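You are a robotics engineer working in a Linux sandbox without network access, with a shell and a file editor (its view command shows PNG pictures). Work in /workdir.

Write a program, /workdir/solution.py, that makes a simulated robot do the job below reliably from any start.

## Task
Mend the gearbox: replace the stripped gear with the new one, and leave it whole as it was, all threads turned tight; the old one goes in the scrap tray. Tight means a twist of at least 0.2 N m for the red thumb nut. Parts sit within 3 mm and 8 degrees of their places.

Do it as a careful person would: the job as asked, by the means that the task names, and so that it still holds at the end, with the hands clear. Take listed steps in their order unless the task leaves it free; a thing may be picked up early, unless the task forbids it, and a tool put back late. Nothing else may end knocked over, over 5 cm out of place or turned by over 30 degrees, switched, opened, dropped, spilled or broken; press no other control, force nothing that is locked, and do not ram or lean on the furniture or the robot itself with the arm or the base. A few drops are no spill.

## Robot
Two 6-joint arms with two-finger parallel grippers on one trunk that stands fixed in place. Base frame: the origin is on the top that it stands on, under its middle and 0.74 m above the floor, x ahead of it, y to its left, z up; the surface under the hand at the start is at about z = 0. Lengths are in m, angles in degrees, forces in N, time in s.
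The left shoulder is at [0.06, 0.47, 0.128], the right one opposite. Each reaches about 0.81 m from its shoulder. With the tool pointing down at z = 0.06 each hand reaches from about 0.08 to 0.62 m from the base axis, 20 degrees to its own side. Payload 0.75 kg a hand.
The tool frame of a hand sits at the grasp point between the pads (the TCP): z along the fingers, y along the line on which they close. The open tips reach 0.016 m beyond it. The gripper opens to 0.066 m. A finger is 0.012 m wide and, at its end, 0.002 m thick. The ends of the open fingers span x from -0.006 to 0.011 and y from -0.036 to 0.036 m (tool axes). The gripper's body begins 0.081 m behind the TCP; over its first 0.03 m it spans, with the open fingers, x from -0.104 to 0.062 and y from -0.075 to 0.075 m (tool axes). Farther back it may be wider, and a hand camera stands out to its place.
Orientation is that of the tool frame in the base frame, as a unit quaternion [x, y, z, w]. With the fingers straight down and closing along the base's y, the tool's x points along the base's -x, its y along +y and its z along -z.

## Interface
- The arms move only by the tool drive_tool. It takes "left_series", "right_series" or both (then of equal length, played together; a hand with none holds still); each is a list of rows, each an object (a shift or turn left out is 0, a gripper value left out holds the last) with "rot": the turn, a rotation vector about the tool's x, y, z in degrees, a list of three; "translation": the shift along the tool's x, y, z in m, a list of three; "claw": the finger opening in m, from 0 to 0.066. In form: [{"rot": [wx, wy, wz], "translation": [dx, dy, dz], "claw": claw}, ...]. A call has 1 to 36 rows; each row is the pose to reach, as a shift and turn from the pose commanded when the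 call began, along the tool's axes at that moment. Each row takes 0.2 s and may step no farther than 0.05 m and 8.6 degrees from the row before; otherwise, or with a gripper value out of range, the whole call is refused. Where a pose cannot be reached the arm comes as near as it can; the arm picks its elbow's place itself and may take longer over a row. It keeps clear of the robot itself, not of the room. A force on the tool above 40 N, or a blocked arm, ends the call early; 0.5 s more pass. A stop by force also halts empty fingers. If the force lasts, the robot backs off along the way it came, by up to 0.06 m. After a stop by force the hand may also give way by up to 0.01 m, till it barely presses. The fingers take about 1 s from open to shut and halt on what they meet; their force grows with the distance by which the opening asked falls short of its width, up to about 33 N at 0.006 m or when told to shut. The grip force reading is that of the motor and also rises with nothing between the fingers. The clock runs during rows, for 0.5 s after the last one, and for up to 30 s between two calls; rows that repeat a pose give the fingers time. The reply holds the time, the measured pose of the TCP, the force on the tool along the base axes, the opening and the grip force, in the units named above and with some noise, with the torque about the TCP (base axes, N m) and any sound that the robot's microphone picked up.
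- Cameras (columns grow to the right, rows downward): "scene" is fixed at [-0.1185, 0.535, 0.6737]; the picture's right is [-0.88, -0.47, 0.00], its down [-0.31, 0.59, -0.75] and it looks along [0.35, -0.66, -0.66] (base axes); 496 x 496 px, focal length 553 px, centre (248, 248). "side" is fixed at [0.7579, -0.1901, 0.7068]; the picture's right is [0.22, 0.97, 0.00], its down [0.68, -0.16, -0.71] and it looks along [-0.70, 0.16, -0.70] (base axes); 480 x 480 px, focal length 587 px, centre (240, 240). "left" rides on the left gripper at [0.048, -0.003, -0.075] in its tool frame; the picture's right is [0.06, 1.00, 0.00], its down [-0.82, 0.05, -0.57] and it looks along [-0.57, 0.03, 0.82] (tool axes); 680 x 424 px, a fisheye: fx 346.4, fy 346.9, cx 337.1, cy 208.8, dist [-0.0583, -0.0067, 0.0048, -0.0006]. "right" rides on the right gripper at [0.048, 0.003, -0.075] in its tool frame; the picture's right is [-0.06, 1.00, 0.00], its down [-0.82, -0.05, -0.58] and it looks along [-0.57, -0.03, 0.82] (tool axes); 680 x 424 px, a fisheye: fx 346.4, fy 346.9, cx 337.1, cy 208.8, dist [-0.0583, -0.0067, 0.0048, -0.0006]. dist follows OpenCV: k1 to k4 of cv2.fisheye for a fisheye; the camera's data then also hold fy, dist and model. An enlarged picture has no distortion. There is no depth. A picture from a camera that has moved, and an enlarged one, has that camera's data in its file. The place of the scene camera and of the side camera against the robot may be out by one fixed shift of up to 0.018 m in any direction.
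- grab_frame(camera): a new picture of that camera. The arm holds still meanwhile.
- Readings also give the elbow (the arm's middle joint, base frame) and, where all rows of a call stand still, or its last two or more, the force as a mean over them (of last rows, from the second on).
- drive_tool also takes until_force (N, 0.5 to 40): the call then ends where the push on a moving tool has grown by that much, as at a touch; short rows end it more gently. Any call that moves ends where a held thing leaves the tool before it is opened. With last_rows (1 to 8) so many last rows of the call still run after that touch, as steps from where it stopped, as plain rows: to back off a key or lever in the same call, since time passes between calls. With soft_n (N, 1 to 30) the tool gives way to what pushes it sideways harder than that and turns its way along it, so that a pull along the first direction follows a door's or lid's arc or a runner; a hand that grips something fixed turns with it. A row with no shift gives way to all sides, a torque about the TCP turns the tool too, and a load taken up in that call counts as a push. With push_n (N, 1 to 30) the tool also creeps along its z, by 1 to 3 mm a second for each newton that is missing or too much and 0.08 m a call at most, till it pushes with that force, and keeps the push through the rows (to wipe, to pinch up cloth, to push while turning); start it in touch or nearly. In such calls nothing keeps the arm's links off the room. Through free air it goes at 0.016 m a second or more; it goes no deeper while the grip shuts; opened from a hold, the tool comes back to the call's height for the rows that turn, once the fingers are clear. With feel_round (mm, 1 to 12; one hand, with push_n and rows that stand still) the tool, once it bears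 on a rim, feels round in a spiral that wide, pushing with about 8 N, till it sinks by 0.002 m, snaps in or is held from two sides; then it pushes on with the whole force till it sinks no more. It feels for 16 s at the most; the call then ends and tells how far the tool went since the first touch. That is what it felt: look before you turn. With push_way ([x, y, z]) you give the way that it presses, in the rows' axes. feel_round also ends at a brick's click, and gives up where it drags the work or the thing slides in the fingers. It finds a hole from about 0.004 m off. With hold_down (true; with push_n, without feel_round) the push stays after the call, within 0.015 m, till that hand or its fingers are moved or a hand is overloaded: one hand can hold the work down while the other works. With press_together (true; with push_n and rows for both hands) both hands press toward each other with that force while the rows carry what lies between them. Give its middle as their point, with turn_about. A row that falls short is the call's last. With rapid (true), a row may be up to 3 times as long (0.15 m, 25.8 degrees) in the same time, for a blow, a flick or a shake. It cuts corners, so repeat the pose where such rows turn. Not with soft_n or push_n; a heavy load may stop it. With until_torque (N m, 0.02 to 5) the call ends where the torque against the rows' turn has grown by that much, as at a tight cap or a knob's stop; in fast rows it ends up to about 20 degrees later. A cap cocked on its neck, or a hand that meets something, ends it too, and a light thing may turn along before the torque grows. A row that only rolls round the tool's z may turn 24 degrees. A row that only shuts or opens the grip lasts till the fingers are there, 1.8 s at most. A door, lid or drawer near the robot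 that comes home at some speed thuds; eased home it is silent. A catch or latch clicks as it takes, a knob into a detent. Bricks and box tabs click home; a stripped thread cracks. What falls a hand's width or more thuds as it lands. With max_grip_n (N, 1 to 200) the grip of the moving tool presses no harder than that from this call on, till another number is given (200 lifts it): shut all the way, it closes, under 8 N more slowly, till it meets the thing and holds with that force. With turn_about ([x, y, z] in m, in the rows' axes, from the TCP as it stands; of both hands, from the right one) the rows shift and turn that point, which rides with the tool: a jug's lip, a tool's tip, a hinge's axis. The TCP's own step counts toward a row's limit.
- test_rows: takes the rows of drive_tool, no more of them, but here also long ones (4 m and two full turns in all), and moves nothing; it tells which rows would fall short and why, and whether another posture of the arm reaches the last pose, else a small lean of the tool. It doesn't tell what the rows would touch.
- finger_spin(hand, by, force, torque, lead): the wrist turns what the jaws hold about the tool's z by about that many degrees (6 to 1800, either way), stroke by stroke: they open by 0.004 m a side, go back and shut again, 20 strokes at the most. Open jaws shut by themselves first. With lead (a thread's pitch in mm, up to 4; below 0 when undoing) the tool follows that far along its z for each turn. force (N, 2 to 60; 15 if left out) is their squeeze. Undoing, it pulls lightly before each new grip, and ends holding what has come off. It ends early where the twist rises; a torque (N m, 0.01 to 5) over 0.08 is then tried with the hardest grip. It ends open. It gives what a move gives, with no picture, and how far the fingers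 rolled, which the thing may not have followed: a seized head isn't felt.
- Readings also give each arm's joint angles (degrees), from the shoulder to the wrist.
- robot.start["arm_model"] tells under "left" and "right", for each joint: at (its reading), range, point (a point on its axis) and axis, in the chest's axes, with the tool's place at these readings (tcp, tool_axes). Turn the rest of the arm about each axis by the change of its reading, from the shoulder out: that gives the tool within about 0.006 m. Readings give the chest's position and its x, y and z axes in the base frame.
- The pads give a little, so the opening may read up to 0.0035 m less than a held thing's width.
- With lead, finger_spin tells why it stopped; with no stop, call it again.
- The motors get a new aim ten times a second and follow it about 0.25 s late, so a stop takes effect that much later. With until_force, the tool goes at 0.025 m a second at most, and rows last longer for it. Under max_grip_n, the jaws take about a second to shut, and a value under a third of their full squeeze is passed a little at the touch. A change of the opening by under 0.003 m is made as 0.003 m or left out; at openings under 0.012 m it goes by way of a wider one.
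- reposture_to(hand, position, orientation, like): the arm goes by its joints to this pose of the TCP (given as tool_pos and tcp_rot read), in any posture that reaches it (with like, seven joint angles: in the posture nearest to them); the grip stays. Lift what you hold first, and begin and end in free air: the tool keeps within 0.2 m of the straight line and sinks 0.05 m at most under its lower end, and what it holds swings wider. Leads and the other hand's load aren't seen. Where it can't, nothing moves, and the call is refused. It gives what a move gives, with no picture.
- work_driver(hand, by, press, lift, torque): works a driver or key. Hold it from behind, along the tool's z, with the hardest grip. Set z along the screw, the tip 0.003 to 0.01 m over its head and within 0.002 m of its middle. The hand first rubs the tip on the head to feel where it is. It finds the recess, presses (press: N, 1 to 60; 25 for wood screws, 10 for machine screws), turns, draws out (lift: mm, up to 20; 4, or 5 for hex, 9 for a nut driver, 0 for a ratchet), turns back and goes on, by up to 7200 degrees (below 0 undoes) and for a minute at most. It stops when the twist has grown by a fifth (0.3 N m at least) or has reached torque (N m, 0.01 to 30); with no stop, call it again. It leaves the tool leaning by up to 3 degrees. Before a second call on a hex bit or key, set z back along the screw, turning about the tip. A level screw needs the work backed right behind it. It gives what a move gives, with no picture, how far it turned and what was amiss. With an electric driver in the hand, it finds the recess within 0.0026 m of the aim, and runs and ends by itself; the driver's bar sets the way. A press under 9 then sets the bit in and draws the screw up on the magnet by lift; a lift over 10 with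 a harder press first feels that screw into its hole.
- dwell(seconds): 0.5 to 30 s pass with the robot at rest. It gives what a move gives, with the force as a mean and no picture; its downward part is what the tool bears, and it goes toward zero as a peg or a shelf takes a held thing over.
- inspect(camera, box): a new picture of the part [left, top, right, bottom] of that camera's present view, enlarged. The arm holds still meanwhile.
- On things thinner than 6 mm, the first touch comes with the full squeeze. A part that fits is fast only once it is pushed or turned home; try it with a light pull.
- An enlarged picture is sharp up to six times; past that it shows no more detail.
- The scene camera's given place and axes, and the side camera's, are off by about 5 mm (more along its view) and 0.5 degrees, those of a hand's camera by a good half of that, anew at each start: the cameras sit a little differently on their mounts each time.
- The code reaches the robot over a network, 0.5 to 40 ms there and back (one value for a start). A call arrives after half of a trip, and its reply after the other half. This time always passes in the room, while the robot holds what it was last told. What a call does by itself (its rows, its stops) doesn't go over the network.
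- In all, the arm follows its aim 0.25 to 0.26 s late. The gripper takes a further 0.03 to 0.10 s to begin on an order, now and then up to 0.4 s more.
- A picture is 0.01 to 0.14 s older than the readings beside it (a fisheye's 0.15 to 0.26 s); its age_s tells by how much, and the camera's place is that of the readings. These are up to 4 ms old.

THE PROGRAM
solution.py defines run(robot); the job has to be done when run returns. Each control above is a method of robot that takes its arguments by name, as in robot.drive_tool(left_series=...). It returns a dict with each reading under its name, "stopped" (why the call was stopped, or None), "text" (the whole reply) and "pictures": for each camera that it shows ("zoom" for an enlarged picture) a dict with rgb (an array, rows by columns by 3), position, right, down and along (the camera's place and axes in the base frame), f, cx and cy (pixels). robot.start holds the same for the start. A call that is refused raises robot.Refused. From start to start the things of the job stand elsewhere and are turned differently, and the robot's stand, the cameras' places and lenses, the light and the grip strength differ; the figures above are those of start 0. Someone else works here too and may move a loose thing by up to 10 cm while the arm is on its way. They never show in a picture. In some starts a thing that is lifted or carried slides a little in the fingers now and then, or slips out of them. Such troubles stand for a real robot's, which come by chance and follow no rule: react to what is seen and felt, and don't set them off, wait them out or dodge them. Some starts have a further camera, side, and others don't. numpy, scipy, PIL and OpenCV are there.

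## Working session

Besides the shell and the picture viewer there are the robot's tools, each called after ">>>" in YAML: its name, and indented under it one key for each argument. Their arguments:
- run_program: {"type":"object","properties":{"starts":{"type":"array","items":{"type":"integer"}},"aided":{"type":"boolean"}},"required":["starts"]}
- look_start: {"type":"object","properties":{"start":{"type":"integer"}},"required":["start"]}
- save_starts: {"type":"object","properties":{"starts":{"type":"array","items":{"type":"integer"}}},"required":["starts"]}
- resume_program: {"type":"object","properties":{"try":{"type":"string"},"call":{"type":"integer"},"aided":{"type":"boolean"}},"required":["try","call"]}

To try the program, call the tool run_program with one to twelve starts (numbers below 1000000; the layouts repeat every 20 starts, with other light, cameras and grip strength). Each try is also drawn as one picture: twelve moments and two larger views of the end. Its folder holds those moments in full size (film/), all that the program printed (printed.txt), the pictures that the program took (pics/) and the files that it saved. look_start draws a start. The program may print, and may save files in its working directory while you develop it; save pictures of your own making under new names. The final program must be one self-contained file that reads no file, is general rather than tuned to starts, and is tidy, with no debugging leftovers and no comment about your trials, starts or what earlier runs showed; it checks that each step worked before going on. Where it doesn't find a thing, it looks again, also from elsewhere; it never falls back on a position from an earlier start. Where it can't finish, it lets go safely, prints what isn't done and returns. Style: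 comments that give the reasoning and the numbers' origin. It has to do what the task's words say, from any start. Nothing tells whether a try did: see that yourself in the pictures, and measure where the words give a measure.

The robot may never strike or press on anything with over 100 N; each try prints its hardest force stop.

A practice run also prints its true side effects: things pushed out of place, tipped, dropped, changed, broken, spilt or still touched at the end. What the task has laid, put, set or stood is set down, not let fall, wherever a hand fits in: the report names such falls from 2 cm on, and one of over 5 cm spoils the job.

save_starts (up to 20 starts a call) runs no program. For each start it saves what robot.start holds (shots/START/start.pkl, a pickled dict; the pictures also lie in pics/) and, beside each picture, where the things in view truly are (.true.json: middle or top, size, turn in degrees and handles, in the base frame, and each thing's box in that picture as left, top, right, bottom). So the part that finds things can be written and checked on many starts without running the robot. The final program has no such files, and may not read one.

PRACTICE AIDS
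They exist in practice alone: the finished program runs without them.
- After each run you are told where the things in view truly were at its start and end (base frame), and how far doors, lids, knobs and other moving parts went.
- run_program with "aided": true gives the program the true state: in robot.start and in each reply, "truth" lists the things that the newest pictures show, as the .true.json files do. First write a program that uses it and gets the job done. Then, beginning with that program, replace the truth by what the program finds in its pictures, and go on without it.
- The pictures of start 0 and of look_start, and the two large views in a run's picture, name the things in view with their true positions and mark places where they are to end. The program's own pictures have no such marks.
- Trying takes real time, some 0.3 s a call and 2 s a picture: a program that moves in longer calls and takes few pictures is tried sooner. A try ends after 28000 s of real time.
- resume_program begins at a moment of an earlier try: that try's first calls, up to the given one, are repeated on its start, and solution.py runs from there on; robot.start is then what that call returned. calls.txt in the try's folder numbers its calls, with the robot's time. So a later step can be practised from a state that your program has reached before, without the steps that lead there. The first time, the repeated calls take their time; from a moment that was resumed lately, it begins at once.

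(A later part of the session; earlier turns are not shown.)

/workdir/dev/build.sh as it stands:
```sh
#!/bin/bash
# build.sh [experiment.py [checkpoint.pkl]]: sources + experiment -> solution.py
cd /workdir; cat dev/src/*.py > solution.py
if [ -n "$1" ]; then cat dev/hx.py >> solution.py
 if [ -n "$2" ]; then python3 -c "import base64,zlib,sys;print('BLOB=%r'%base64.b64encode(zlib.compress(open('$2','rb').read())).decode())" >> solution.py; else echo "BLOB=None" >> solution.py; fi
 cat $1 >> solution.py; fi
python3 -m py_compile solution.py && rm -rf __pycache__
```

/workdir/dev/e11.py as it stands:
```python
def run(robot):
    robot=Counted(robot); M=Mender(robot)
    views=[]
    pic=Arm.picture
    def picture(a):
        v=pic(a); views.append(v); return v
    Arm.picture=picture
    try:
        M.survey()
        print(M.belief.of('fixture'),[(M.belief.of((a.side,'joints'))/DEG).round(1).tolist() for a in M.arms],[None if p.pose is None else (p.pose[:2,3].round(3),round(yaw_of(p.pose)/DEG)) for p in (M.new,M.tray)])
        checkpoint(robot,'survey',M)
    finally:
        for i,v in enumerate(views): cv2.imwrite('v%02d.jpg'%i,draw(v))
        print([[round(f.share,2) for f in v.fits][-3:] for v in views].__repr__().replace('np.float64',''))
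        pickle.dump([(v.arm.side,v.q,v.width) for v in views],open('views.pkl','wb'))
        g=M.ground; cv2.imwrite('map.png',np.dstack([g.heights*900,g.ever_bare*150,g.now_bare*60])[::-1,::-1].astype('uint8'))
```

```bash
cd /workdir/dev/src; cat 70_plan.py
```

```text
# ---------------------------------------------------------------- planning

HEADROOM = STUD_TOP + 0.018  # the hand and its load cross the bench no lower than this
SLACKS = (0.004, 0.0015)  # room round the fingers: ample where it can be had, else tight; the hand's body gets three times that
SPARE_OPENING = 0.012
TURNS = np.array([flat(0, 0, 0, yaw) for yaw in np.radians(np.arange(-180, 180, 7.5))])


def grip_pose(model, yaw=0.0, lean=0.0, slide=0.0, cant=0.0):
    """The tool's pose in a part's frame. `slide` moves the grip along the bridge, and `cant` tilts the pads against its sides.

    The fingers' lowest corner stays at the model's tip height, and the pads'
    middle line meets the part's axis. A nut sits on the tool's own axis
    instead, so that rolling the wrist turns it.
    """
    turn = rotation([0, cant, 0]) @ hand_turn(yaw, lean)
    low = model.tip_height + TIP_HALF_WIDTH * abs(np.sin(lean)) + model.across / 2 * abs(np.sin(cant))
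    beyond = (model.grip_height - low) / np.cos(lean)
    return frame(turn, (0, slide, model.grip_height) + turn @ ((0, 0, beyond) - TIP * (model is not NUT, 1, 1)))


def grips(model):
    """Ways to hold a part, the most upright first.

    Close to the robot the waist's limit calls for a lean. One that tips the
    camera down is better than one that tips it up. The bridge's holes let it
    rock by 4 degrees, which bounds the cant.
    """
    leans = np.arange(-50, 51, 5 if model is BRIDGE else 2.5)
    if model is BRIDGE:
        ways = lattice((-90, 90), leans, span(0.06, 0.02), (-3, -1.5, 0, 1.5, 3))
    else:
        ways = lattice([0], leans, [0], [0])
    costs = np.abs(ways) @ (0, 0.1, 40, 0.7) + 0.7 * (ways[:, 1] < 0)
    return (grip_pose(model, *ways[k] * (DEG, DEG, 1, DEG)) for k in np.argsort(costs, kind="stable"))


def hand_points(opening):
    """Points on the hand in the tool's frame, and how many slacks of room each needs."""
    fingers = np.vstack([on_finger(FINGER_SKIN, side, opening) for side in (-1, 1)])
    return np.vstack([fingers, BODY_POINTS]), np.r_[np.ones(len(fingers)), np.full(len(BODY_POINTS), 3)]


class Planner(Sight):
    """Chooses arms, grips, places and ways that are within reach and touch nothing."""

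    def load(self, arm):
        return next((part for part in self.parts if part.hand is arm), None)

    def is_clear(self, points, room, bodies):
        """Whether points keep their room from everything. Solids count from the bench up, so the way straight up is clear too."""
        if (points[:, 2] < self.ground.heights[self.ground.cells(points)] + np.maximum(room - 0.004, 0)).any():
            return False
        for pose, solids in bodies:
            tops = np.array(solids)[:, 6:] + pose[2, 3]
            low = points[:, 2] < tops.max() + room
            near = plan_distances(solids, carry(inverse(pose), points[low])) < room[low]
            if (near & (points[low, 2] < tops + np.maximum(room[low] - 0.003, 0.0003))).any():
                return False
        return True

    def best_site(self, arm, part, grip, sites, costs, slack):
        """The cheapest of the part's possible poses that this arm, holding it so, can come down on. Gives (cost, site)."""
        tools = sites @ grip
        q = arm.joints_for(tools)
        usable = np.flatnonzero(arm.chain.allows(q))
        above = tools[usable]
        above[:, 2, 3] += np.maximum(HEADROOM - sites[usable, 2, 3], 0)
        usable = usable[arm.chain.allows(arm.joints_for(above))]
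        # Little roll keeps moves short, and a well bent arm holds its line best.
        costs = (costs + 0.15 * np.abs(q[:, 5]) + 1.5 * np.maximum(90 * DEG - q[:, 2], 0))[usable]
        points, shares = hand_points(part.model.across + SPARE_OPENING)
        bodies = self.bodies(part) if len(usable) else []
        for k in np.argsort(costs)[:100]:
            if self.is_clear(carry(tools[usable[k]], points), slack * shares, bodies):
                return costs[k], sites[usable[k]]
        return None

    def sites_at(self, part, pose):
        """A part's poses at one place: a wheel may lie any way round."""
        sites = pose[None] if part.model is BRIDGE else pose @ TURNS
        return sites, np.zeros(len(sites))

    def seat_sites(self, part):
        return self.sites_at(part, self.gearbox() @ part.seat)

    def tray_sites(self, part):
        """The tray's floor, its middle first; the wheel stays 6 mm from the walls."""
        spots = lattice(span(0.026, 0.013), span(0.016, 0.016), [TRAY.floor])
        sites = np.concatenate([flat(*carry(self.tray.pose, spot)[:2], TRAY.floor) @ TURNS for spot in spots])
        return sites, np.repeat(100 * norm(spots[:, :2]), len(TURNS))

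    def parking_sites(self, part):
        """Bare mat near the part's seat, with room for the fingers all round."""
        bare = ndimage.binary_closing(self.ground.ever_bare, np.ones((3, 3))) & ~self.ground.covered(self.bodies(part), 0.008)
        rooms = [ndimage.distance_transform_edt(mask) * Ground.CELL for mask in (bare, bare & self.ground.now_bare)]
        spots = lattice(np.arange(0.06, 0.5, 0.02), span(0.42, 0.02), [0])
        turns = TURNS[::2] if part.model is BRIDGE else TURNS[::4]
        sites = np.repeat(turns[None], len(spots), 0)
        sites[..., :3, 3] = spots[:, None]
        sites = sites.reshape(-1, 4, 4)
        _, _, dx, dy, radius, _, _ = part.model.plan[0]
        spine = self.ground.cells(sites[:, None, :3, 3] + sites[:, None, :3, 1] * span(dy, 0.022)[:, None])
        room, fresh = (r[spine].min(1) - radius - dx for r in rooms)
        costs = 10 * norm(sites[:, :2, 3] - (self.gearbox() @ part.seat)[:2, 3]) + 100 * np.maximum(0.03 - room, 0) + 2 * (fresh < 0.008)
        costs += sum(5 * (norm(sites[:, :2, 3] - spot) < 0.06) for spot in self.bad_spots)
        if part.model is BRIDGE:
            costs += 0.3 * np.abs(np.arctan2(sites[:, 1, 0], sites[:, 0, 0]))
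        return sites[room > 0.012], costs[room > 0.012]

    def choose_grip(self, part, goals):
        """An arm and its pose on the part, such that it can also put the part on one of the goals."""
        pose = self.pose_of(part)
        starts = self.sites_at(part, flat(*pose[:3, 3], yaw_of(pose)))
        for slack in SLACKS:
            for grip in grips(part.model):
                plans = []
                for arm in self.arms:
                    take = self.best_site(arm, part, grip, *starts, slack)
                    put = take and self.best_site(arm, part, grip, *goals, slack)
                    if put:
                        plans.append((take[0] + put[0], arm, take[1] @ grip))
                if plans:
                    return min(plans, key=lambda plan: plan[0])[1:]
        return None

    def choose_site(self, part, goals):
        """Where the part goes, as it now lies in the fingers."""
        for slack in SLACKS:
            found = self.best_site(part.hand, part, inverse(part.in_hand), *goals, slack)
            if found:
                return found[1]
        return None

    def choose_strokes(self, nut):
        """An arm, a grip and the longest run of turns, up to half a turn, through which it can follow the nut."""
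        pose = flat(*self.pose_of(nut)[:2, 3], BRIDGE_TOP + 0.0015)
        points, shares = hand_points(NUT.across + SPARE_OPENING)
        bodies, best = self.bodies(nut), None
        for lean, arm in ((lean, arm) for lean in np.radians(np.arange(-40, 41, 2.5)) for arm in self.arms):
            tools = pose @ TURNS @ grip_pose(NUT, 0, lean)
            q = arm.joints_for(tools)
            good = arm.chain.allows(q)
            for k in np.flatnonzero(good):
                good[k] = self.is_clear(carry(tools[k], points), 0.003 * shares, bodies)
            for first in np.flatnonzero(good):
                run = (first + np.arange(25)) % len(TURNS)
                whole = good[run] & np.r_[True, np.abs(np.diff(q[run, 5])) < np.pi]  # the roll cannot pass its own end
                run = run[np.cumprod(whole) > 0]
                cost = 24 / len(run) + 4 * abs(lean) + (lean != 0) + 0.5 * (lean < 0) \
                    + 0.15 * abs(q[run, 5].mean()) + 1.5 * max(90 * DEG - q[first, 2], 0)
                if len(run) > 4 and (best is None or cost < best[0]):
                    best = cost, arm, tools[run]
        if best is None:
            raise Trouble(f"no arm can turn the {nut.name}")
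        return best[1:]

    def vantage(self, arm, point, distance, yaw):
        """A pose near that yaw whose camera has the point in the free upper part of its picture."""
        sight = arm.lens()[:3, :3] @ (0, -np.sin(20 * DEG), np.cos(20 * DEG))
        ways = lattice(np.radians(np.arange(-180, 180, 15)), np.radians(np.arange(-30, 41, 5)))
        points, shares = hand_points(0.066)
        for way in sorted(ways, key=lambda way: abs(wrapped(way[0] - yaw)) + 2 * abs(way[1] - 5 * DEG)):
            turn = hand_turn(*way)
            tool = frame(turn, point - turn @ (distance * sight + arm.lens()[:3, 3]))
            if arm.chain.allows(arm.joints_for(tool)) and self.is_clear(carry(tool, points), 0.008 * shares, self.bodies()):
                return tool
        return None

    def way_to(self, arm, goal, opening, headroom=HEADROOM):
        """Joint angles for going straight up, across and straight down, over a hump if something is in the way."""
        points, shares = hand_points(opening)
        load = self.load(arm)
        if load:
            points = np.vstack([points, carry(load.in_hand, skin(load.model.solids))])
            shares = np.pad(shares, (0, len(points) - len(shares)), constant_values=2)
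        lowest = lambda tool: carry(tool, points)[:, 2].min()
        upright = lambda tool: [raised(tool, h) for h in np.linspace(0, max(headroom - lowest(tool), 0), 2 + int(max(headroom - lowest(tool), 0) / 0.02))]
        up, down = upright(arm.tool), upright(goal)[::-1]
        ends = arm.joints_for([up[-1], down[0]])
        steps = 2 + int(np.abs((ends[1] - ends[0]) / np.radians([4, 4, 5, 7, 7, 7])).max())
        share = np.linspace(0, 1, steps)
        level = [arm.tool_at(q) for q in np.linspace(*ends, steps)]
        line = np.interp(share, (0, 1), (lowest(up[-1]), lowest(down[0])))
        bodies = self.bodies() if self.found else []
        for slack, hump in ((slack, hump) for slack in (0.004, 0.001) for hump in (0, 0.05, 0.1, 0.15, 0.2)):
            heights = line + hump * np.minimum(4 * np.minimum(share, 1 - share), 1)
            across = [raised(tool, height - lowest(tool)) for tool, height in zip(level, heights)]
            if all(arm.chain.allows(arm.joints_for(tool), 1.5 * DEG) and self.is_clear(carry(tool, points), slack * shares, bodies) for tool in across[1:-1]):
                return [arm.joints_for(part) for part in (up, across, down)]
        raise Trouble("no free way for the " + arm.side + " hand")
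```

```bash
cd /workdir/dev/src; cat 80_job.py; cat ../dbg.py ../mont.py ../last.sh
```

```text
# ---------------------------------------------------------------- the job

class Mender(Planner):
    """The steps of the job. Each checks its result and raises Trouble where it failed."""

    def __init__(self, robot):
        super().__init__(robot)
        self.resting, self.bad_spots, self.tight = set(), [], set()

    # ------------------------------------------------------------ moving and looking

    def travel(self, arm, goal, opening=None, headroom=HEADROOM):
        """Takes a hand to a pose, after the other has made room."""
        for other in self.arms:
            if other is not arm:
                self.rest(other)
        self.resting.discard(arm)
        self.cross(arm, goal, opening, headroom)

    def cross(self, arm, goal, opening, headroom):
        up, across, down = self.way_to(arm, goal, max(arm.width, opening or 0), headroom)
        if norm(up[-1] - up[0]) > DEG:
            arm.follow(up[1:], touching=True, rest=0)
            self.check(arm)
        if not arm.aim_known:
            arm.restate_aim()
        arm.follow(np.vstack([across[1:], down[1:]]), **({} if opening is None or abs(opening - arm.width) < 0.002 else {"claw": opening}))
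        self.check(arm)
        if norm(gap(goal, arm.tool)[:3]) > 0.015:
            arm.aim_known = False
            raise Trouble(f"the {arm.side} hand fell short of its place")

    def rest(self, arm):
        """Parks a hand straight ahead of its shoulder, out of the other's reach."""
        if arm not in self.resting:
            self.cross(arm, frame(hand_turn(0), arm.chain.shoulder + (0.2, -0.03 * arm.sign, 0.13)), None, HEADROOM if self.found else 0.22)
            self.resting.add(arm)

    def check(self, arm):
        """Raises Trouble if the hand has lost its load or its last move was cut short."""
        load = self.load(arm)
        if load and arm.width < load.model.across - 0.006:
            load.near, load.hand, load.pose = arm.tool[:2, 3], None, None
            raise Trouble(f"the {load.name} slipped out of the fingers")
        if arm.stopped:
            raise Trouble(f"the {arm.side} hand was {arm.stopped}")

    def look(self, arm):
        """Takes a picture and updates the load's pose in the fingers, the calibration and the map from it."""
        view, load = arm.picture(), self.load(arm)
        self.check(arm)
        if load:
            view.load_seen = self.sight_load(view, load) or self.sight_load(view, load, 0.008)
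            for solid in load.model.solids:
                view.hide(carry(self.pose_of(load), skin([solid])), 3 if view.load_seen else 20)
        view.gearbox_seen = self.sight_gearbox(view)
        self.ground.take_in(view)
        return view

    def overlook(self, arm):
        """Pictures from high up that together cover this arm's half of the bench."""
        for lean in (-18, 3, 24):
            turn = hand_turn(0, lean * DEG)
            wrist = np.array([0.2, 0.21 * arm.sign, 0.49])
            yield lambda: None, frame(turn, wrist + arm.chain.hand * turn[:, 2])

    # ------------------------------------------------------------ the first look round

    def survey(self):
        """Finds the gearbox, calibrates both arms on it, maps the bench and finds the tray and the new gear."""
        views = []
        for arm in self.arms:
            for _, pose in self.overlook(arm):
                self.cross(arm, pose, 0.066, 0.22)
                views.append(arm.picture())
        for view in views:
            self.sight_fingers(view)
        for view in views:
            self.place_camera(view)
            self.discover_gearbox(view)
        if not self.found:
            raise Trouble("the gearbox was not found")
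        self.map_bench(views)
        for arm in self.arms:
            for distance, yaw in ((0.25, 0), (0.19, 60), (0.19, -60)):
                pose = self.vantage(arm, carry(self.gearbox(), (0, 0.03 * arm.sign, 0.03)), distance, yaw * DEG)
                if pose is not None:
                    self.travel(arm, pose)
                    views.append(arm.picture())
                    self.sight_fingers(views[-1])
                    self.sight_gearbox(views[-1]) or self.discover_gearbox(views[-1])
        self.map_bench(views)

    def map_bench(self, views):
        self.ground.forget()
        for view in views:
            self.place_camera(view)
            self.ground.take_in(view)
        for part in (self.tray, self.new):
            finds = [find for view in views for find in self.suspects(view, part)]
            part.pose = max(finds, key=lambda find: find[0])[1] if finds else None
        self.ground.raise_unknown([(pose, TRAY.plan if solids is TRAY.solids else solids) for pose, solids in self.bodies()])

    def search(self, part):
        """Looks for a part that is not where it was thought to be: near there first, then over the whole bench."""
        point = np.r_[part.near, 0]
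        arms = sorted(self.arms, key=lambda arm: norm(arm.chain.shoulder - point))
        poses = [(arm, self.vantage(arm, point, 0.3, yaw * DEG)) for arm in arms for yaw in (0, 90, -90)]
        for arm, pose in poses + [(arm, pose) for arm in arms for _, pose in self.overlook(arm)]:
            if pose is not None:
                self.travel(arm, pose, None if self.load(arm) else 0.066)
                finds = [find for find in self.suspects(self.look(arm), part) if find[0] > 0.6]
                if finds:
                    part.pose = finds[0][1]
                    return
        raise Trouble(f"the {part.name} was not found")

    def mislay(self, part):
        part.near, part.seated, part.pose = self.pose_of(part)[:2, 3], False, None
        raise Trouble(f"the {part.name} is not where it was")

    # ------------------------------------------------------------ taking and putting

    def take(self, part, goals):
        """Picks a part up, with a grip that suits where it is to go."""
        if not part.seated and part.pose is None:
            self.search(part)
        plan = self.choose_grip(part, goals(part)) or self.choose_grip(part, self.parking_sites(part))
        if plan is None:
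            raise Trouble(f"no hand can take the {part.name}")
        (arm, tool), model, planned = plan, part.model, self.pose_of(part)
        opening = model.across + SPARE_OPENING
        self.travel(arm, raised(tool, max(model.height + 0.02, (model.pin_top + 0.01 - planned[2, 3]) * part.seated)), opening)
        view = self.look(arm)
        pose = self.sight_part(view, part, 0.002 if part.seated else 0.010, 0.008 * (part.seated and model is NUT))
        if pose is None:
            self.mislay(part)
        if not part.seated:
            part.pose = pose
        twist = yaw_of(pose) - yaw_of(planned) if model is BRIDGE else 0
        tool = flat(*pose[:3, 3], twist) @ flat(*-planned[:3, 3]) @ tool
        arm.line(raised(tool, model.height - model.tip_height + 0.004), 0.01)
        arm.settle(raised(tool, model.height - model.tip_height + 0.004), 0.0012)
        arm.line(tool, 0.005, touching=True)
        if not arm.settle(tool, 0.0008, 2) and norm(gap(tool, arm.tool)[:3]) > 0.003:
            raise Trouble(f"the fingers do not get down round the {part.name}")
        arm.grip(0)
        if abs(arm.width - model.across) > 0.003:
            arm.grip(opening)
            raise Trouble(f"the fingers missed the {part.name}")
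        was_seated, part.in_hand = part.seated, inverse(arm.tool) @ pose
        part.hand, part.seated = arm, False
        if was_seated:
            self.draw_off(part)

    def draw_off(self, part):
        """Lifts a part off its shaft or studs, after a light pull has shown that it is free."""
        arm, start = part.hand, part.hand.tool
        arm.line(raised(start, 0.009), 0.002, touching=True)
        self.check(arm)
        if arm.tool[2, 3] - start[2, 3] < 0.004:
            arm.line(start, 0.003, touching=True)
            self.let_go(part, True)
            raise Trouble(f"the {part.name} is still fast")
        arm.line(raised(start, part.model.pin_top + 0.008 - part.seat[2, 3]), 0.004, touching=True, rest=0)
        self.check(arm)

    def let_go(self, part, seated):
        """Eases the push, so that the hand does not spring, opens the fingers and lifts them clear."""
        arm = part.hand
        pose = self.pose_of(part)
        arm.follow([arm.q], touching=True, rest=0)
        arm.grip(part.model.across + SPARE_OPENING)
        part.hand, part.seated, part.pose = None, seated, flat(*pose[:3, 3], yaw_of(pose))
        arm.line(raised(arm.tool, max(part.model.height + 0.02, (part.model.pin_top + 0.01 - pose[2, 3]) * seated)), 0.008, touching=True)

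    def set_down(self, part, goals):
        """Stands the held part on the mat or in the tray."""
        arm = part.hand
        site = self.choose_site(part, goals(part))
        if site is None:
            raise Trouble(f"no place for the {part.name}")
        over = lambda height: raised(site, height) @ inverse(part.in_hand)
        self.travel(arm, over(0.05))
        view = self.look(arm)
        if goals == self.tray_sites:
            pose = self.sight_part(view, self.tray, 0.012)
            if pose is None:
                self.mislay(self.tray)
            site[:2, 3] += pose[:2, 3] - self.tray.pose[:2, 3]
            self.tray.pose = flat(*pose[:2, 3], 0, yaw_of(pose))
        # The aim runs 4 mm past the surface: the soft arm then presses with a few newtons.
        arm.line(over(0.012), 0.01, touching=True, rest=0)
        arm.line(over(-0.004), 0.003, touching=True)
        self.check(arm)
        if self.pose_of(part)[2, 3] - site[2, 3] > 0.004:
            self.bad_spots.append(site[:2, 3])
            raise Trouble(f"something is under the {part.name}")
        self.let_go(part, False)
        part.pose[2, 3] = site[2, 3]
        pose = self.sight_part(self.look(arm), part)
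        if pose is None:
            self.mislay(part)
        part.pose = pose

    def put_on(self, part):
        """Threads the held part onto its shaft or studs and leads it down to its seat."""
        arm, model = part.hand, part.model
        site = self.choose_site(part, self.seat_sites(part))
        if site is None:
            self.set_down(part, self.parking_sites)
            raise Trouble(f"the {part.name} needs another grip")
        local = inverse(self.gearbox()) @ site
        over = lambda height: self.gearbox() @ raised(local, height - local[2, 3]) @ inverse(part.in_hand)
        height = lambda: self.pose_of(part)[2, 3]
        self.travel(arm, over(model.pin_top + 0.012))
        for attempt in range(5):
            view = self.look(arm)
            if not (view.load_seen and view.gearbox_seen):
                print("not seen", view.load_seen, view.gearbox_seen)
            arm.line(over(model.pin_top + 0.003), 0.005)
            arm.settle(over(model.pin_top + 0.003), 0.0007)
            # The chamfers lead the part in from about 2.5 mm off. If it stands on the pin's end, it stays high.
            arm.line(over(model.pin_top - 0.009), 0.002, touching=True)
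            self.check(arm)
            if height() < model.pin_top - 0.004:
                break
            arm.line(over(model.pin_top + 0.008), 0.004)
        else:
            self.set_down(part, self.parking_sites)
            raise Trouble(f"the {part.name} does not go on")
        # A nut comes to rest on the thread's start, 6 mm over its seat.
        bottom = local[2, 3] + 0.006 * (model is NUT)
        for past in (0.003, 0.010, 0.020):
            arm.line(over(bottom - past), 0.004, touching=True)
            self.check(arm)
            if height() < bottom + 0.0015:
                break
        self.let_go(part, True)
        pose = self.sight_part(self.look(arm), part, 0.002, 0.008)
        if pose is None or abs(pose[2, 3] - bottom) > 0.0025:
            print("seat?", part.name, pose)

    def bring(self, part, goals):
        """Takes a part and puts it on one of the goals, starting again from wherever a mishap leaves it."""
        for attempt in range(8):
            try:
                if goals == self.tray_sites and self.tray.pose is None:
                    self.search(self.tray)
                if not part.hand:
                    self.take(part, goals)
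                return self.put_on(part) if goals == self.seat_sites else self.set_down(part, goals)
            except Trouble as trouble:
                print(f"Again: {trouble}.")
        raise Trouble(f"the {part.name} could not be put in its place")

    # ------------------------------------------------------------ the thumb nuts

    def straddle(self, nut):
        """Brings the open fingers round a nut. Gives the arm and its poses through a stroke, counterclockwise."""
        arm, tools = self.choose_strokes(nut)
        planned, middle = self.gearbox(), len(tools) // 2
        self.travel(arm, raised(tools[middle], 0.03), NUT.across + SPARE_OPENING)
        self.look(arm)
        tools = self.gearbox() @ inverse(planned) @ tools
        arm.line(raised(tools[middle], 0.02), 0.01)
        arm.settle(raised(tools[middle], 0.02), 0.0012)
        arm.line(tools[middle], 0.005)
        arm.settle(tools[middle])
        self.check(arm)
        return arm, tools

    def swing(self, arm, tools, **options):
        """Turns the hand about the stud. An upright hand only rolls, which may go three times as fast."""
        upright = tilt_of(tools[0] @ frame(hand_turn(0))) < 1.5 * DEG
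        arm.follow(arm.joints_for(tools[-1:] if upright else tools), touching=True, rest=0, **options)

    def undo(self, nut, turns):
        arm, tools = self.straddle(nut)
        opening, stroke = NUT.across + SPARE_OPENING, (len(tools) - 1) / len(TURNS)
        self.swing(arm, tools[len(tools) // 2::-1])
        for _ in range(int(np.ceil(turns / stroke))):
            self.swing(arm, tools[1:], claw=0)
            self.check(arm)
            self.swing(arm, tools[-2::-1], claw=opening)
            self.check(arm)
        self.loosen_case()
        arm.line(raised(arm.tool, 0.03), 0.008, touching=True)

    def loosen_case(self):
        self.belief.loosen("case", [0.0005, 0.0005, 0.2 * DEG])

    def tighten(self, nut):
        arm, tools = self.straddle(nut)
        opening, stroke = NUT.across + SPARE_OPENING, (len(tools) - 1) / len(TURNS)
        twist = lambda: -arm.torque @ arm.tool[:3, 2]
        nearest = lambda: norm(tools[:, :3, 1] - arm.tool[:3, 1]).argmin()
        self.swing(arm, tools[len(tools) // 2:])
        for _ in range(int(10 / stroke)):
            self.swing(arm, tools[-2::-1], claw=0, until_torque=0.15)
            print("   stroke", round(twist(), 2), arm.width, nearest(), bool(arm.stopped))
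            k = nearest()
            while (arm.stopped or twist() > 0.15) and twist() < 0.4 and k > 0:
                k -= 1
                self.swing(arm, tools[k:k + 1])
                print("     step", round(twist(), 2), arm.width, k)
            if twist() >= 0.4:
                self.tight.add(nut)
                break
            self.swing(arm, tools[min(k + 1, len(tools) - 1):], claw=opening)
            self.check(arm)
        arm.follow([arm.q], touching=True, rest=0)
        arm.grip(opening)
        self.loosen_case()
        arm.line(raised(arm.tool, 0.03), 0.008, touching=True)
        pose = self.sight_part(self.look(arm), nut, 0.002, 0.008)
        print("nut at", pose is not None and pose[2, 3])

    def mend(self):
        self.survey()
        self.stage("survey")  # DEV
        for nut in self.nuts:
            self.undo(nut, 6.5)
            self.bring(nut, self.parking_sites)
            self.stage(nut.name[:3] + "off")  # DEV
        for part in (self.bridge, self.output, self.middle):
            self.bring(part, self.parking_sites)
            self.stage(part.name[:3] + "off")  # DEV
        self.bring(self.old, self.tray_sites)
        self.stage("scrap")  # DEV
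        for part in (self.new, self.middle, self.output, self.bridge):
            self.bring(part, self.seat_sites)
            self.stage(part.name[:3] + "on")  # DEV
        for nut in self.nuts:
            self.bring(nut, self.seat_sites)
            self.tighten(nut)
            self.stage(nut.name[:3] + "on")  # DEV
        for arm in self.arms:
            self.rest(arm)
import json,glob,pickle,sys,time
def _src(*names):
    import glob
    return ''.join(open(f).read() for f in sorted(glob.glob('/workdir/dev/src/*.py')) if not names or any(n in f for n in names))
exec(_src())
np.set_printoptions(precision=4,suppress=True,linewidth=200)
def load(f):
    f=f[:-4] if f.endswith('.png') else f
    d=json.load(open(f+'.json')); d['rgb']=cv2.imread(f+'.png')[:,:,::-1].copy(); return d
def draw(view,fit,scale=2,crop=None,gamma=0.7):
    im=(255*(np.clip(view.rgb[:,:,::-1],0,255)/255)**gamma).astype('uint8'); im[view.free==0]//=2
    im=cv2.resize(im,None,fx=scale,fy=scale,interpolation=cv2.INTER_CUBIC)
    for f in (fit if isinstance(fit,list) else [fit]):
        if f is None or not hasattr(f,'debug'): continue
        for a,v,s,m in zip(*f.debug):
            if s: cv2.circle(im,tuple(((a+.5)*scale*16-8).astype(int)),16,(0,255,0) if v and abs(m)<1.0 else (0,160,255) if v else (0,0,255),-1,cv2.LINE_AA,4)
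    if crop: im=im[max(0,int(crop[1]*scale)):int(crop[3]*scale),max(0,int(crop[0]*scale)):int(crop[2]*scale)]
    return np.ascontiguousarray(im)
def montage(ims,cols,out='/tmp/m.png',labels=None):
    h=max(i.shape[0] for i in ims); w=max(i.shape[1] for i in ims)
    ims=[np.pad(i,((0,h-i.shape[0]),(0,w-i.shape[1]),(0,0))) for i in ims]
    for i,l in zip(ims,labels or []): cv2.putText(i,str(l),(5,15),0,0.5,(0,255,255),1)
    while len(ims)%cols: ims.append(ims[0]*0)
    cv2.imwrite(out,np.vstack([np.hstack(ims[i:i+cols]) for i in range(0,len(ims),cols)]))
import cv2,sys,numpy as np
# usage: mont.py cols width files...
cols=int(sys.argv[1]); w=int(sys.argv[2]); fs=sys.argv[3:]
ims=[]
for f in fs:
    i=cv2.imread(f); i=cv2.resize(i,(w,int(round(w*i.shape[0]/i.shape[1]))),interpolation=cv2.INTER_AREA)
    cv2.putText(i,f.split('/')[-1][:-4],(5,15),0,0.5,(0,255,255),1); ims.append(i)
h=max(i.shape[0] for i in ims)
ims=[np.pad(i,((0,h-i.shape[0]),(0,0),(0,0))) for i in ims]
while len(ims)%cols: ims.append(ims[0]*0)
cv2.imwrite('/tmp/m.png',np.vstack([np.hstack(ims[i:i+cols]) for i in range(0,len(ims),cols)]))
#!/bin/bash
n=$(ls /workdir/runs | sort | tail -1 | cut -d_ -f1); for d in /workdir/runs/${n}_*; do echo == $d; cat $d/printed.txt; done
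```

```bash
cd /workdir; dev/build.sh /workdir/dev/e11.py; grep -c "def run" solution.py
```

```text
1
```

>>> run_program:
  starts: [0,12,8]

```text
start 0: the program ran to its end; ended at 69 s after 40 calls; force stops 0; side effects: none; picture: runs/025_start0/film.png
truly, at the start (base frame, m): new gear middle [0.281, -0.282, 0.011], turned -120.0 degrees; middle gear middle [0.25, -0.052, 0.042], turned -90.0 degrees; output gear middle [0.25, -0.088, 0.053], turned -90.0 degrees; bearing bridge middle [0.25, -0.05, 0.07], turned -90.0 degrees; red thumb nut middle [0.25, 0.034, 0.081], turned -90.0 degrees; red thumb nut middle [0.25, -0.134, 0.081], turned -90.0 degrees; stripped gear middle [0.25, -0.016, 0.031], turned -90.0 degrees; scrap tray top [0.233, 0.209, 0.004], turned -72.0 degrees; leaflet middle [0.47, -0.124, 0.133], turned -86.0 degrees; scrap tray middle [0.233, 0.209, 0.015], turned -72.0 degrees; gearbox case middle [0.281, -0.05, 0.05], turned -90.0 degrees
truly, at the end (base frame, m): new gear middle [0.281, -0.282, 0.011], turned -120.0 degrees; middle gear middle [0.25, -0.052, 0.042], turned -90.0 degrees; output gear middle [0.25, -0.088, 0.053], turned -90.0 degrees; bearing bridge middle [0.25, -0.05, 0.07], turned -90.0 degrees; red thumb nut middle [0.25, 0.034, 0.081], turned -90.0 degrees; red thumb nut middle [0.25, -0.134, 0.081], turned -90.0 degrees; stripped gear middle [0.25, -0.016, 0.031], turned -90.0 degrees; scrap tray top [0.233, 0.209, 0.004], turned -72.0 degrees; gearbox case middle [0.281, -0.05, 0.05], turned -90.0 degrees; leaflet middle [0.47, -0.124, 0.133], turned -86.0 degrees; scrap tray middle [0.233, 0.209, 0.015], turned -72.0 degrees
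[ 0.245 -0.05  -0.003] [[0.9, 0.2, -0.1, -1.9, 0.7, 1.0], [0.5, 0.2, -0.2, -1.5, 1.5, 2.2]] [(array([ 0.275, -0.282]), 0), (array([0.23 , 0.205]), 109)]
CK survey call 40 t 68.9
[[(1.0)], [(1.0), (0.85)], [(0.98)], [(0.94)], [(1.0), (0.91)], [(0.88)], [(1.0), (0.94)], [(0.96), (0.97)], [(0.99), (0.98)], [(1.0), (1.0)], [(1.0), (0.99)], [(1.0), (1.0)]]

start 12: the program ran to its end; ended at 70 s after 40 calls; force stops 0; side effects: none; picture: runs/025_start12/film.png
truly, at the start (base frame, m): new gear middle [0.12, -0.255, 0.011], turned 164.0 degrees; middle gear middle [0.1, -0.102, 0.042], turned -90.0 degrees; output gear middle [0.1, -0.138, 0.053], turned -90.0 degrees; bearing bridge middle [0.1, -0.1, 0.07], turned -90.0 degrees; red thumb nut middle [0.1, -0.016, 0.081], turned -90.0 degrees; red thumb nut middle [0.1, -0.184, 0.081], turned -90.0 degrees; stripped gear middle [0.1, -0.066, 0.031], turned -90.0 degrees; scrap tray top [0.182, 0.135, 0.004], turned -96.0 degrees; parts bin middle [0.35, 0.45, 0.043], turned -92.0 degrees; limit switch middle [0.422, 0.405, 0.013], turned -89.0 degrees; limit switch middle [0.334, 0.409, 0.013], turned -94.0 degrees; limit switch middle [0.278, 0.495, 0.013], turned -90.0 degrees; limit switch middle [0.275, 0.41, 0.013], turned -93.0 degrees; leaflet middle [0.36, -0.117, 0.133], turned -91.0 degrees; hex bolt middle [0.337, -0.616, 0.009], turned -90.0 degrees; hex bolt middle [0.36, -0.616, 0.009], turned -86.0 degrees
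truly, at the end (base frame, m): new gear middle [0.12, -0.255, 0.011], turned 164.0 degrees; middle gear middle [0.1, -0.102, 0.042], turned -90.0 degrees; output gear middle [0.1, -0.138, 0.053], turned -90.0 degrees; bearing bridge middle [0.1, -0.1, 0.07], turned -90.0 degrees; red thumb nut middle [0.1, -0.016, 0.081], turned -90.0 degrees; red thumb nut middle [0.1, -0.184, 0.081], turned -90.0 degrees; stripped gear middle [0.1, -0.066, 0.031], turned -90.0 degrees; scrap tray top [0.182, 0.135, 0.004], turned -96.0 degrees; gearbox case middle [0.131, -0.1, 0.05], turned -90.0 degrees; leaflet middle [0.36, -0.117, 0.133], turned -91.0 degrees; limit switch middle [0.278, 0.495, 0.013], turned -90.0 degrees; parts bin middle [0.35, 0.45, 0.043], turned -92.0 degrees; scrap tray middle [0.182, 0.135, 0.015], turned -96.0 degrees
[ 0.099 -0.1   -0.005] [[1.1, 0.4, -0.2, -3.0, -0.2, -1.3], [0.5, 0.3, -0.4, -1.3, 0.3, 0.7]] [(array([ 0.118, -0.26 ]), 0), (array([0.185, 0.138]), 89)]
CK survey call 40 t 69.6
[[(0.98)], [(1.0)], [(0.89), (0.68)], [0.0, 0.0, 0.0], [(1.0)], [(0.77), (0.71)], [(0.99), (0.81)], [(0.85), (0.85)], [(0.98), (0.83)], [(0.98), (0.8)], [(0.98), (0.83)], [(1.0), (0.89)]]

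start 8: the program ran to its end; ended at 68 s after 40 calls; force stops 0; side effects: none; picture: runs/025_start8/film.png
truly, at the start (base frame, m): new gear middle [0.032, -0.095, 0.011], turned -27.0 degrees; middle gear middle [0.15, -0.052, 0.042], turned -90.0 degrees; output gear middle [0.15, -0.088, 0.053], turned -90.0 degrees; bearing bridge middle [0.15, -0.05, 0.07], turned -90.0 degrees; red thumb nut middle [0.15, 0.034, 0.081], turned -90.0 degrees; red thumb nut middle [0.15, -0.134, 0.081], turned -90.0 degrees; stripped gear middle [0.15, -0.016, 0.031], turned -90.0 degrees; scrap tray top [0.159, 0.248, 0.004], turned -125.0 degrees; leaflet middle [0.377, -0.105, 0.133], turned -90.0 degrees; scrap tray middle [0.159, 0.248, 0.015], turned -125.0 degrees; gearbox case middle [0.181, -0.05, 0.05], turned -90.0 degrees; parts bin middle [0.4, 0.5, 0.043], turned -92.0 degrees; limit switch middle [0.328, 0.545, 0.013], turned -90.0 degrees
truly, at the end (base frame, m): new gear middle [0.032, -0.095, 0.011], turned -27.0 degrees; middle gear middle [0.15, -0.052, 0.042], turned -90.0 degrees; output gear middle [0.15, -0.088, 0.053], turned -90.0 degrees; bearing bridge middle [0.15, -0.05, 0.07], turned -90.0 degrees; red thumb nut middle [0.15, 0.034, 0.081], turned -90.0 degrees; red thumb nut middle [0.15, -0.134, 0.081], turned -90.0 degrees; stripped gear middle [0.15, -0.016, 0.031], turned -90.0 degrees; scrap tray top [0.159, 0.248, 0.004], turned -125.0 degrees; gearbox case middle [0.181, -0.05, 0.05], turned -90.0 degrees; leaflet middle [0.377, -0.105, 0.133], turned -90.0 degrees; limit switch middle [0.328, 0.545, 0.013], turned -90.0 degrees; parts bin middle [0.4, 0.5, 0.043], turned -92.0 degrees; scrap tray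 middle [0.159, 0.248, 0.015], turned -125.0 degrees
[ 0.148 -0.05  -0.007] [[1.0, 0.5, -0.2, -1.9, -0.4, 0.8], [0.0, 0.6, -0.3, -2.2, 1.9, 0.3]] [(array([ 0.027, -0.095]), 0), (array([0.162, 0.245]), 52)]
CK survey call 40 t 68.0
[[(1.0)], [(0.45), (0.45), (0.78)], [(0.85), (0.74)], [0.0, 0.0, 0.0], [(0.98), (0.79)], [(0.87)], [(0.98), (0.99)], [(1.0), (0.99)], [(1.0), (0.93)], [(1.0), (0.75)], [(0.99), (0.93)], [(1.0), (0.94)]]
```

```bash
cd /workdir; python3 dev/mont.py 3 640 runs/025_start12/v*.jpg; cp /tmp/m.png /tmp/a.png;  python3 dev/mont.py 3 480 runs/025_start{0,12,8}/map.png
```

```text
(no output)
```

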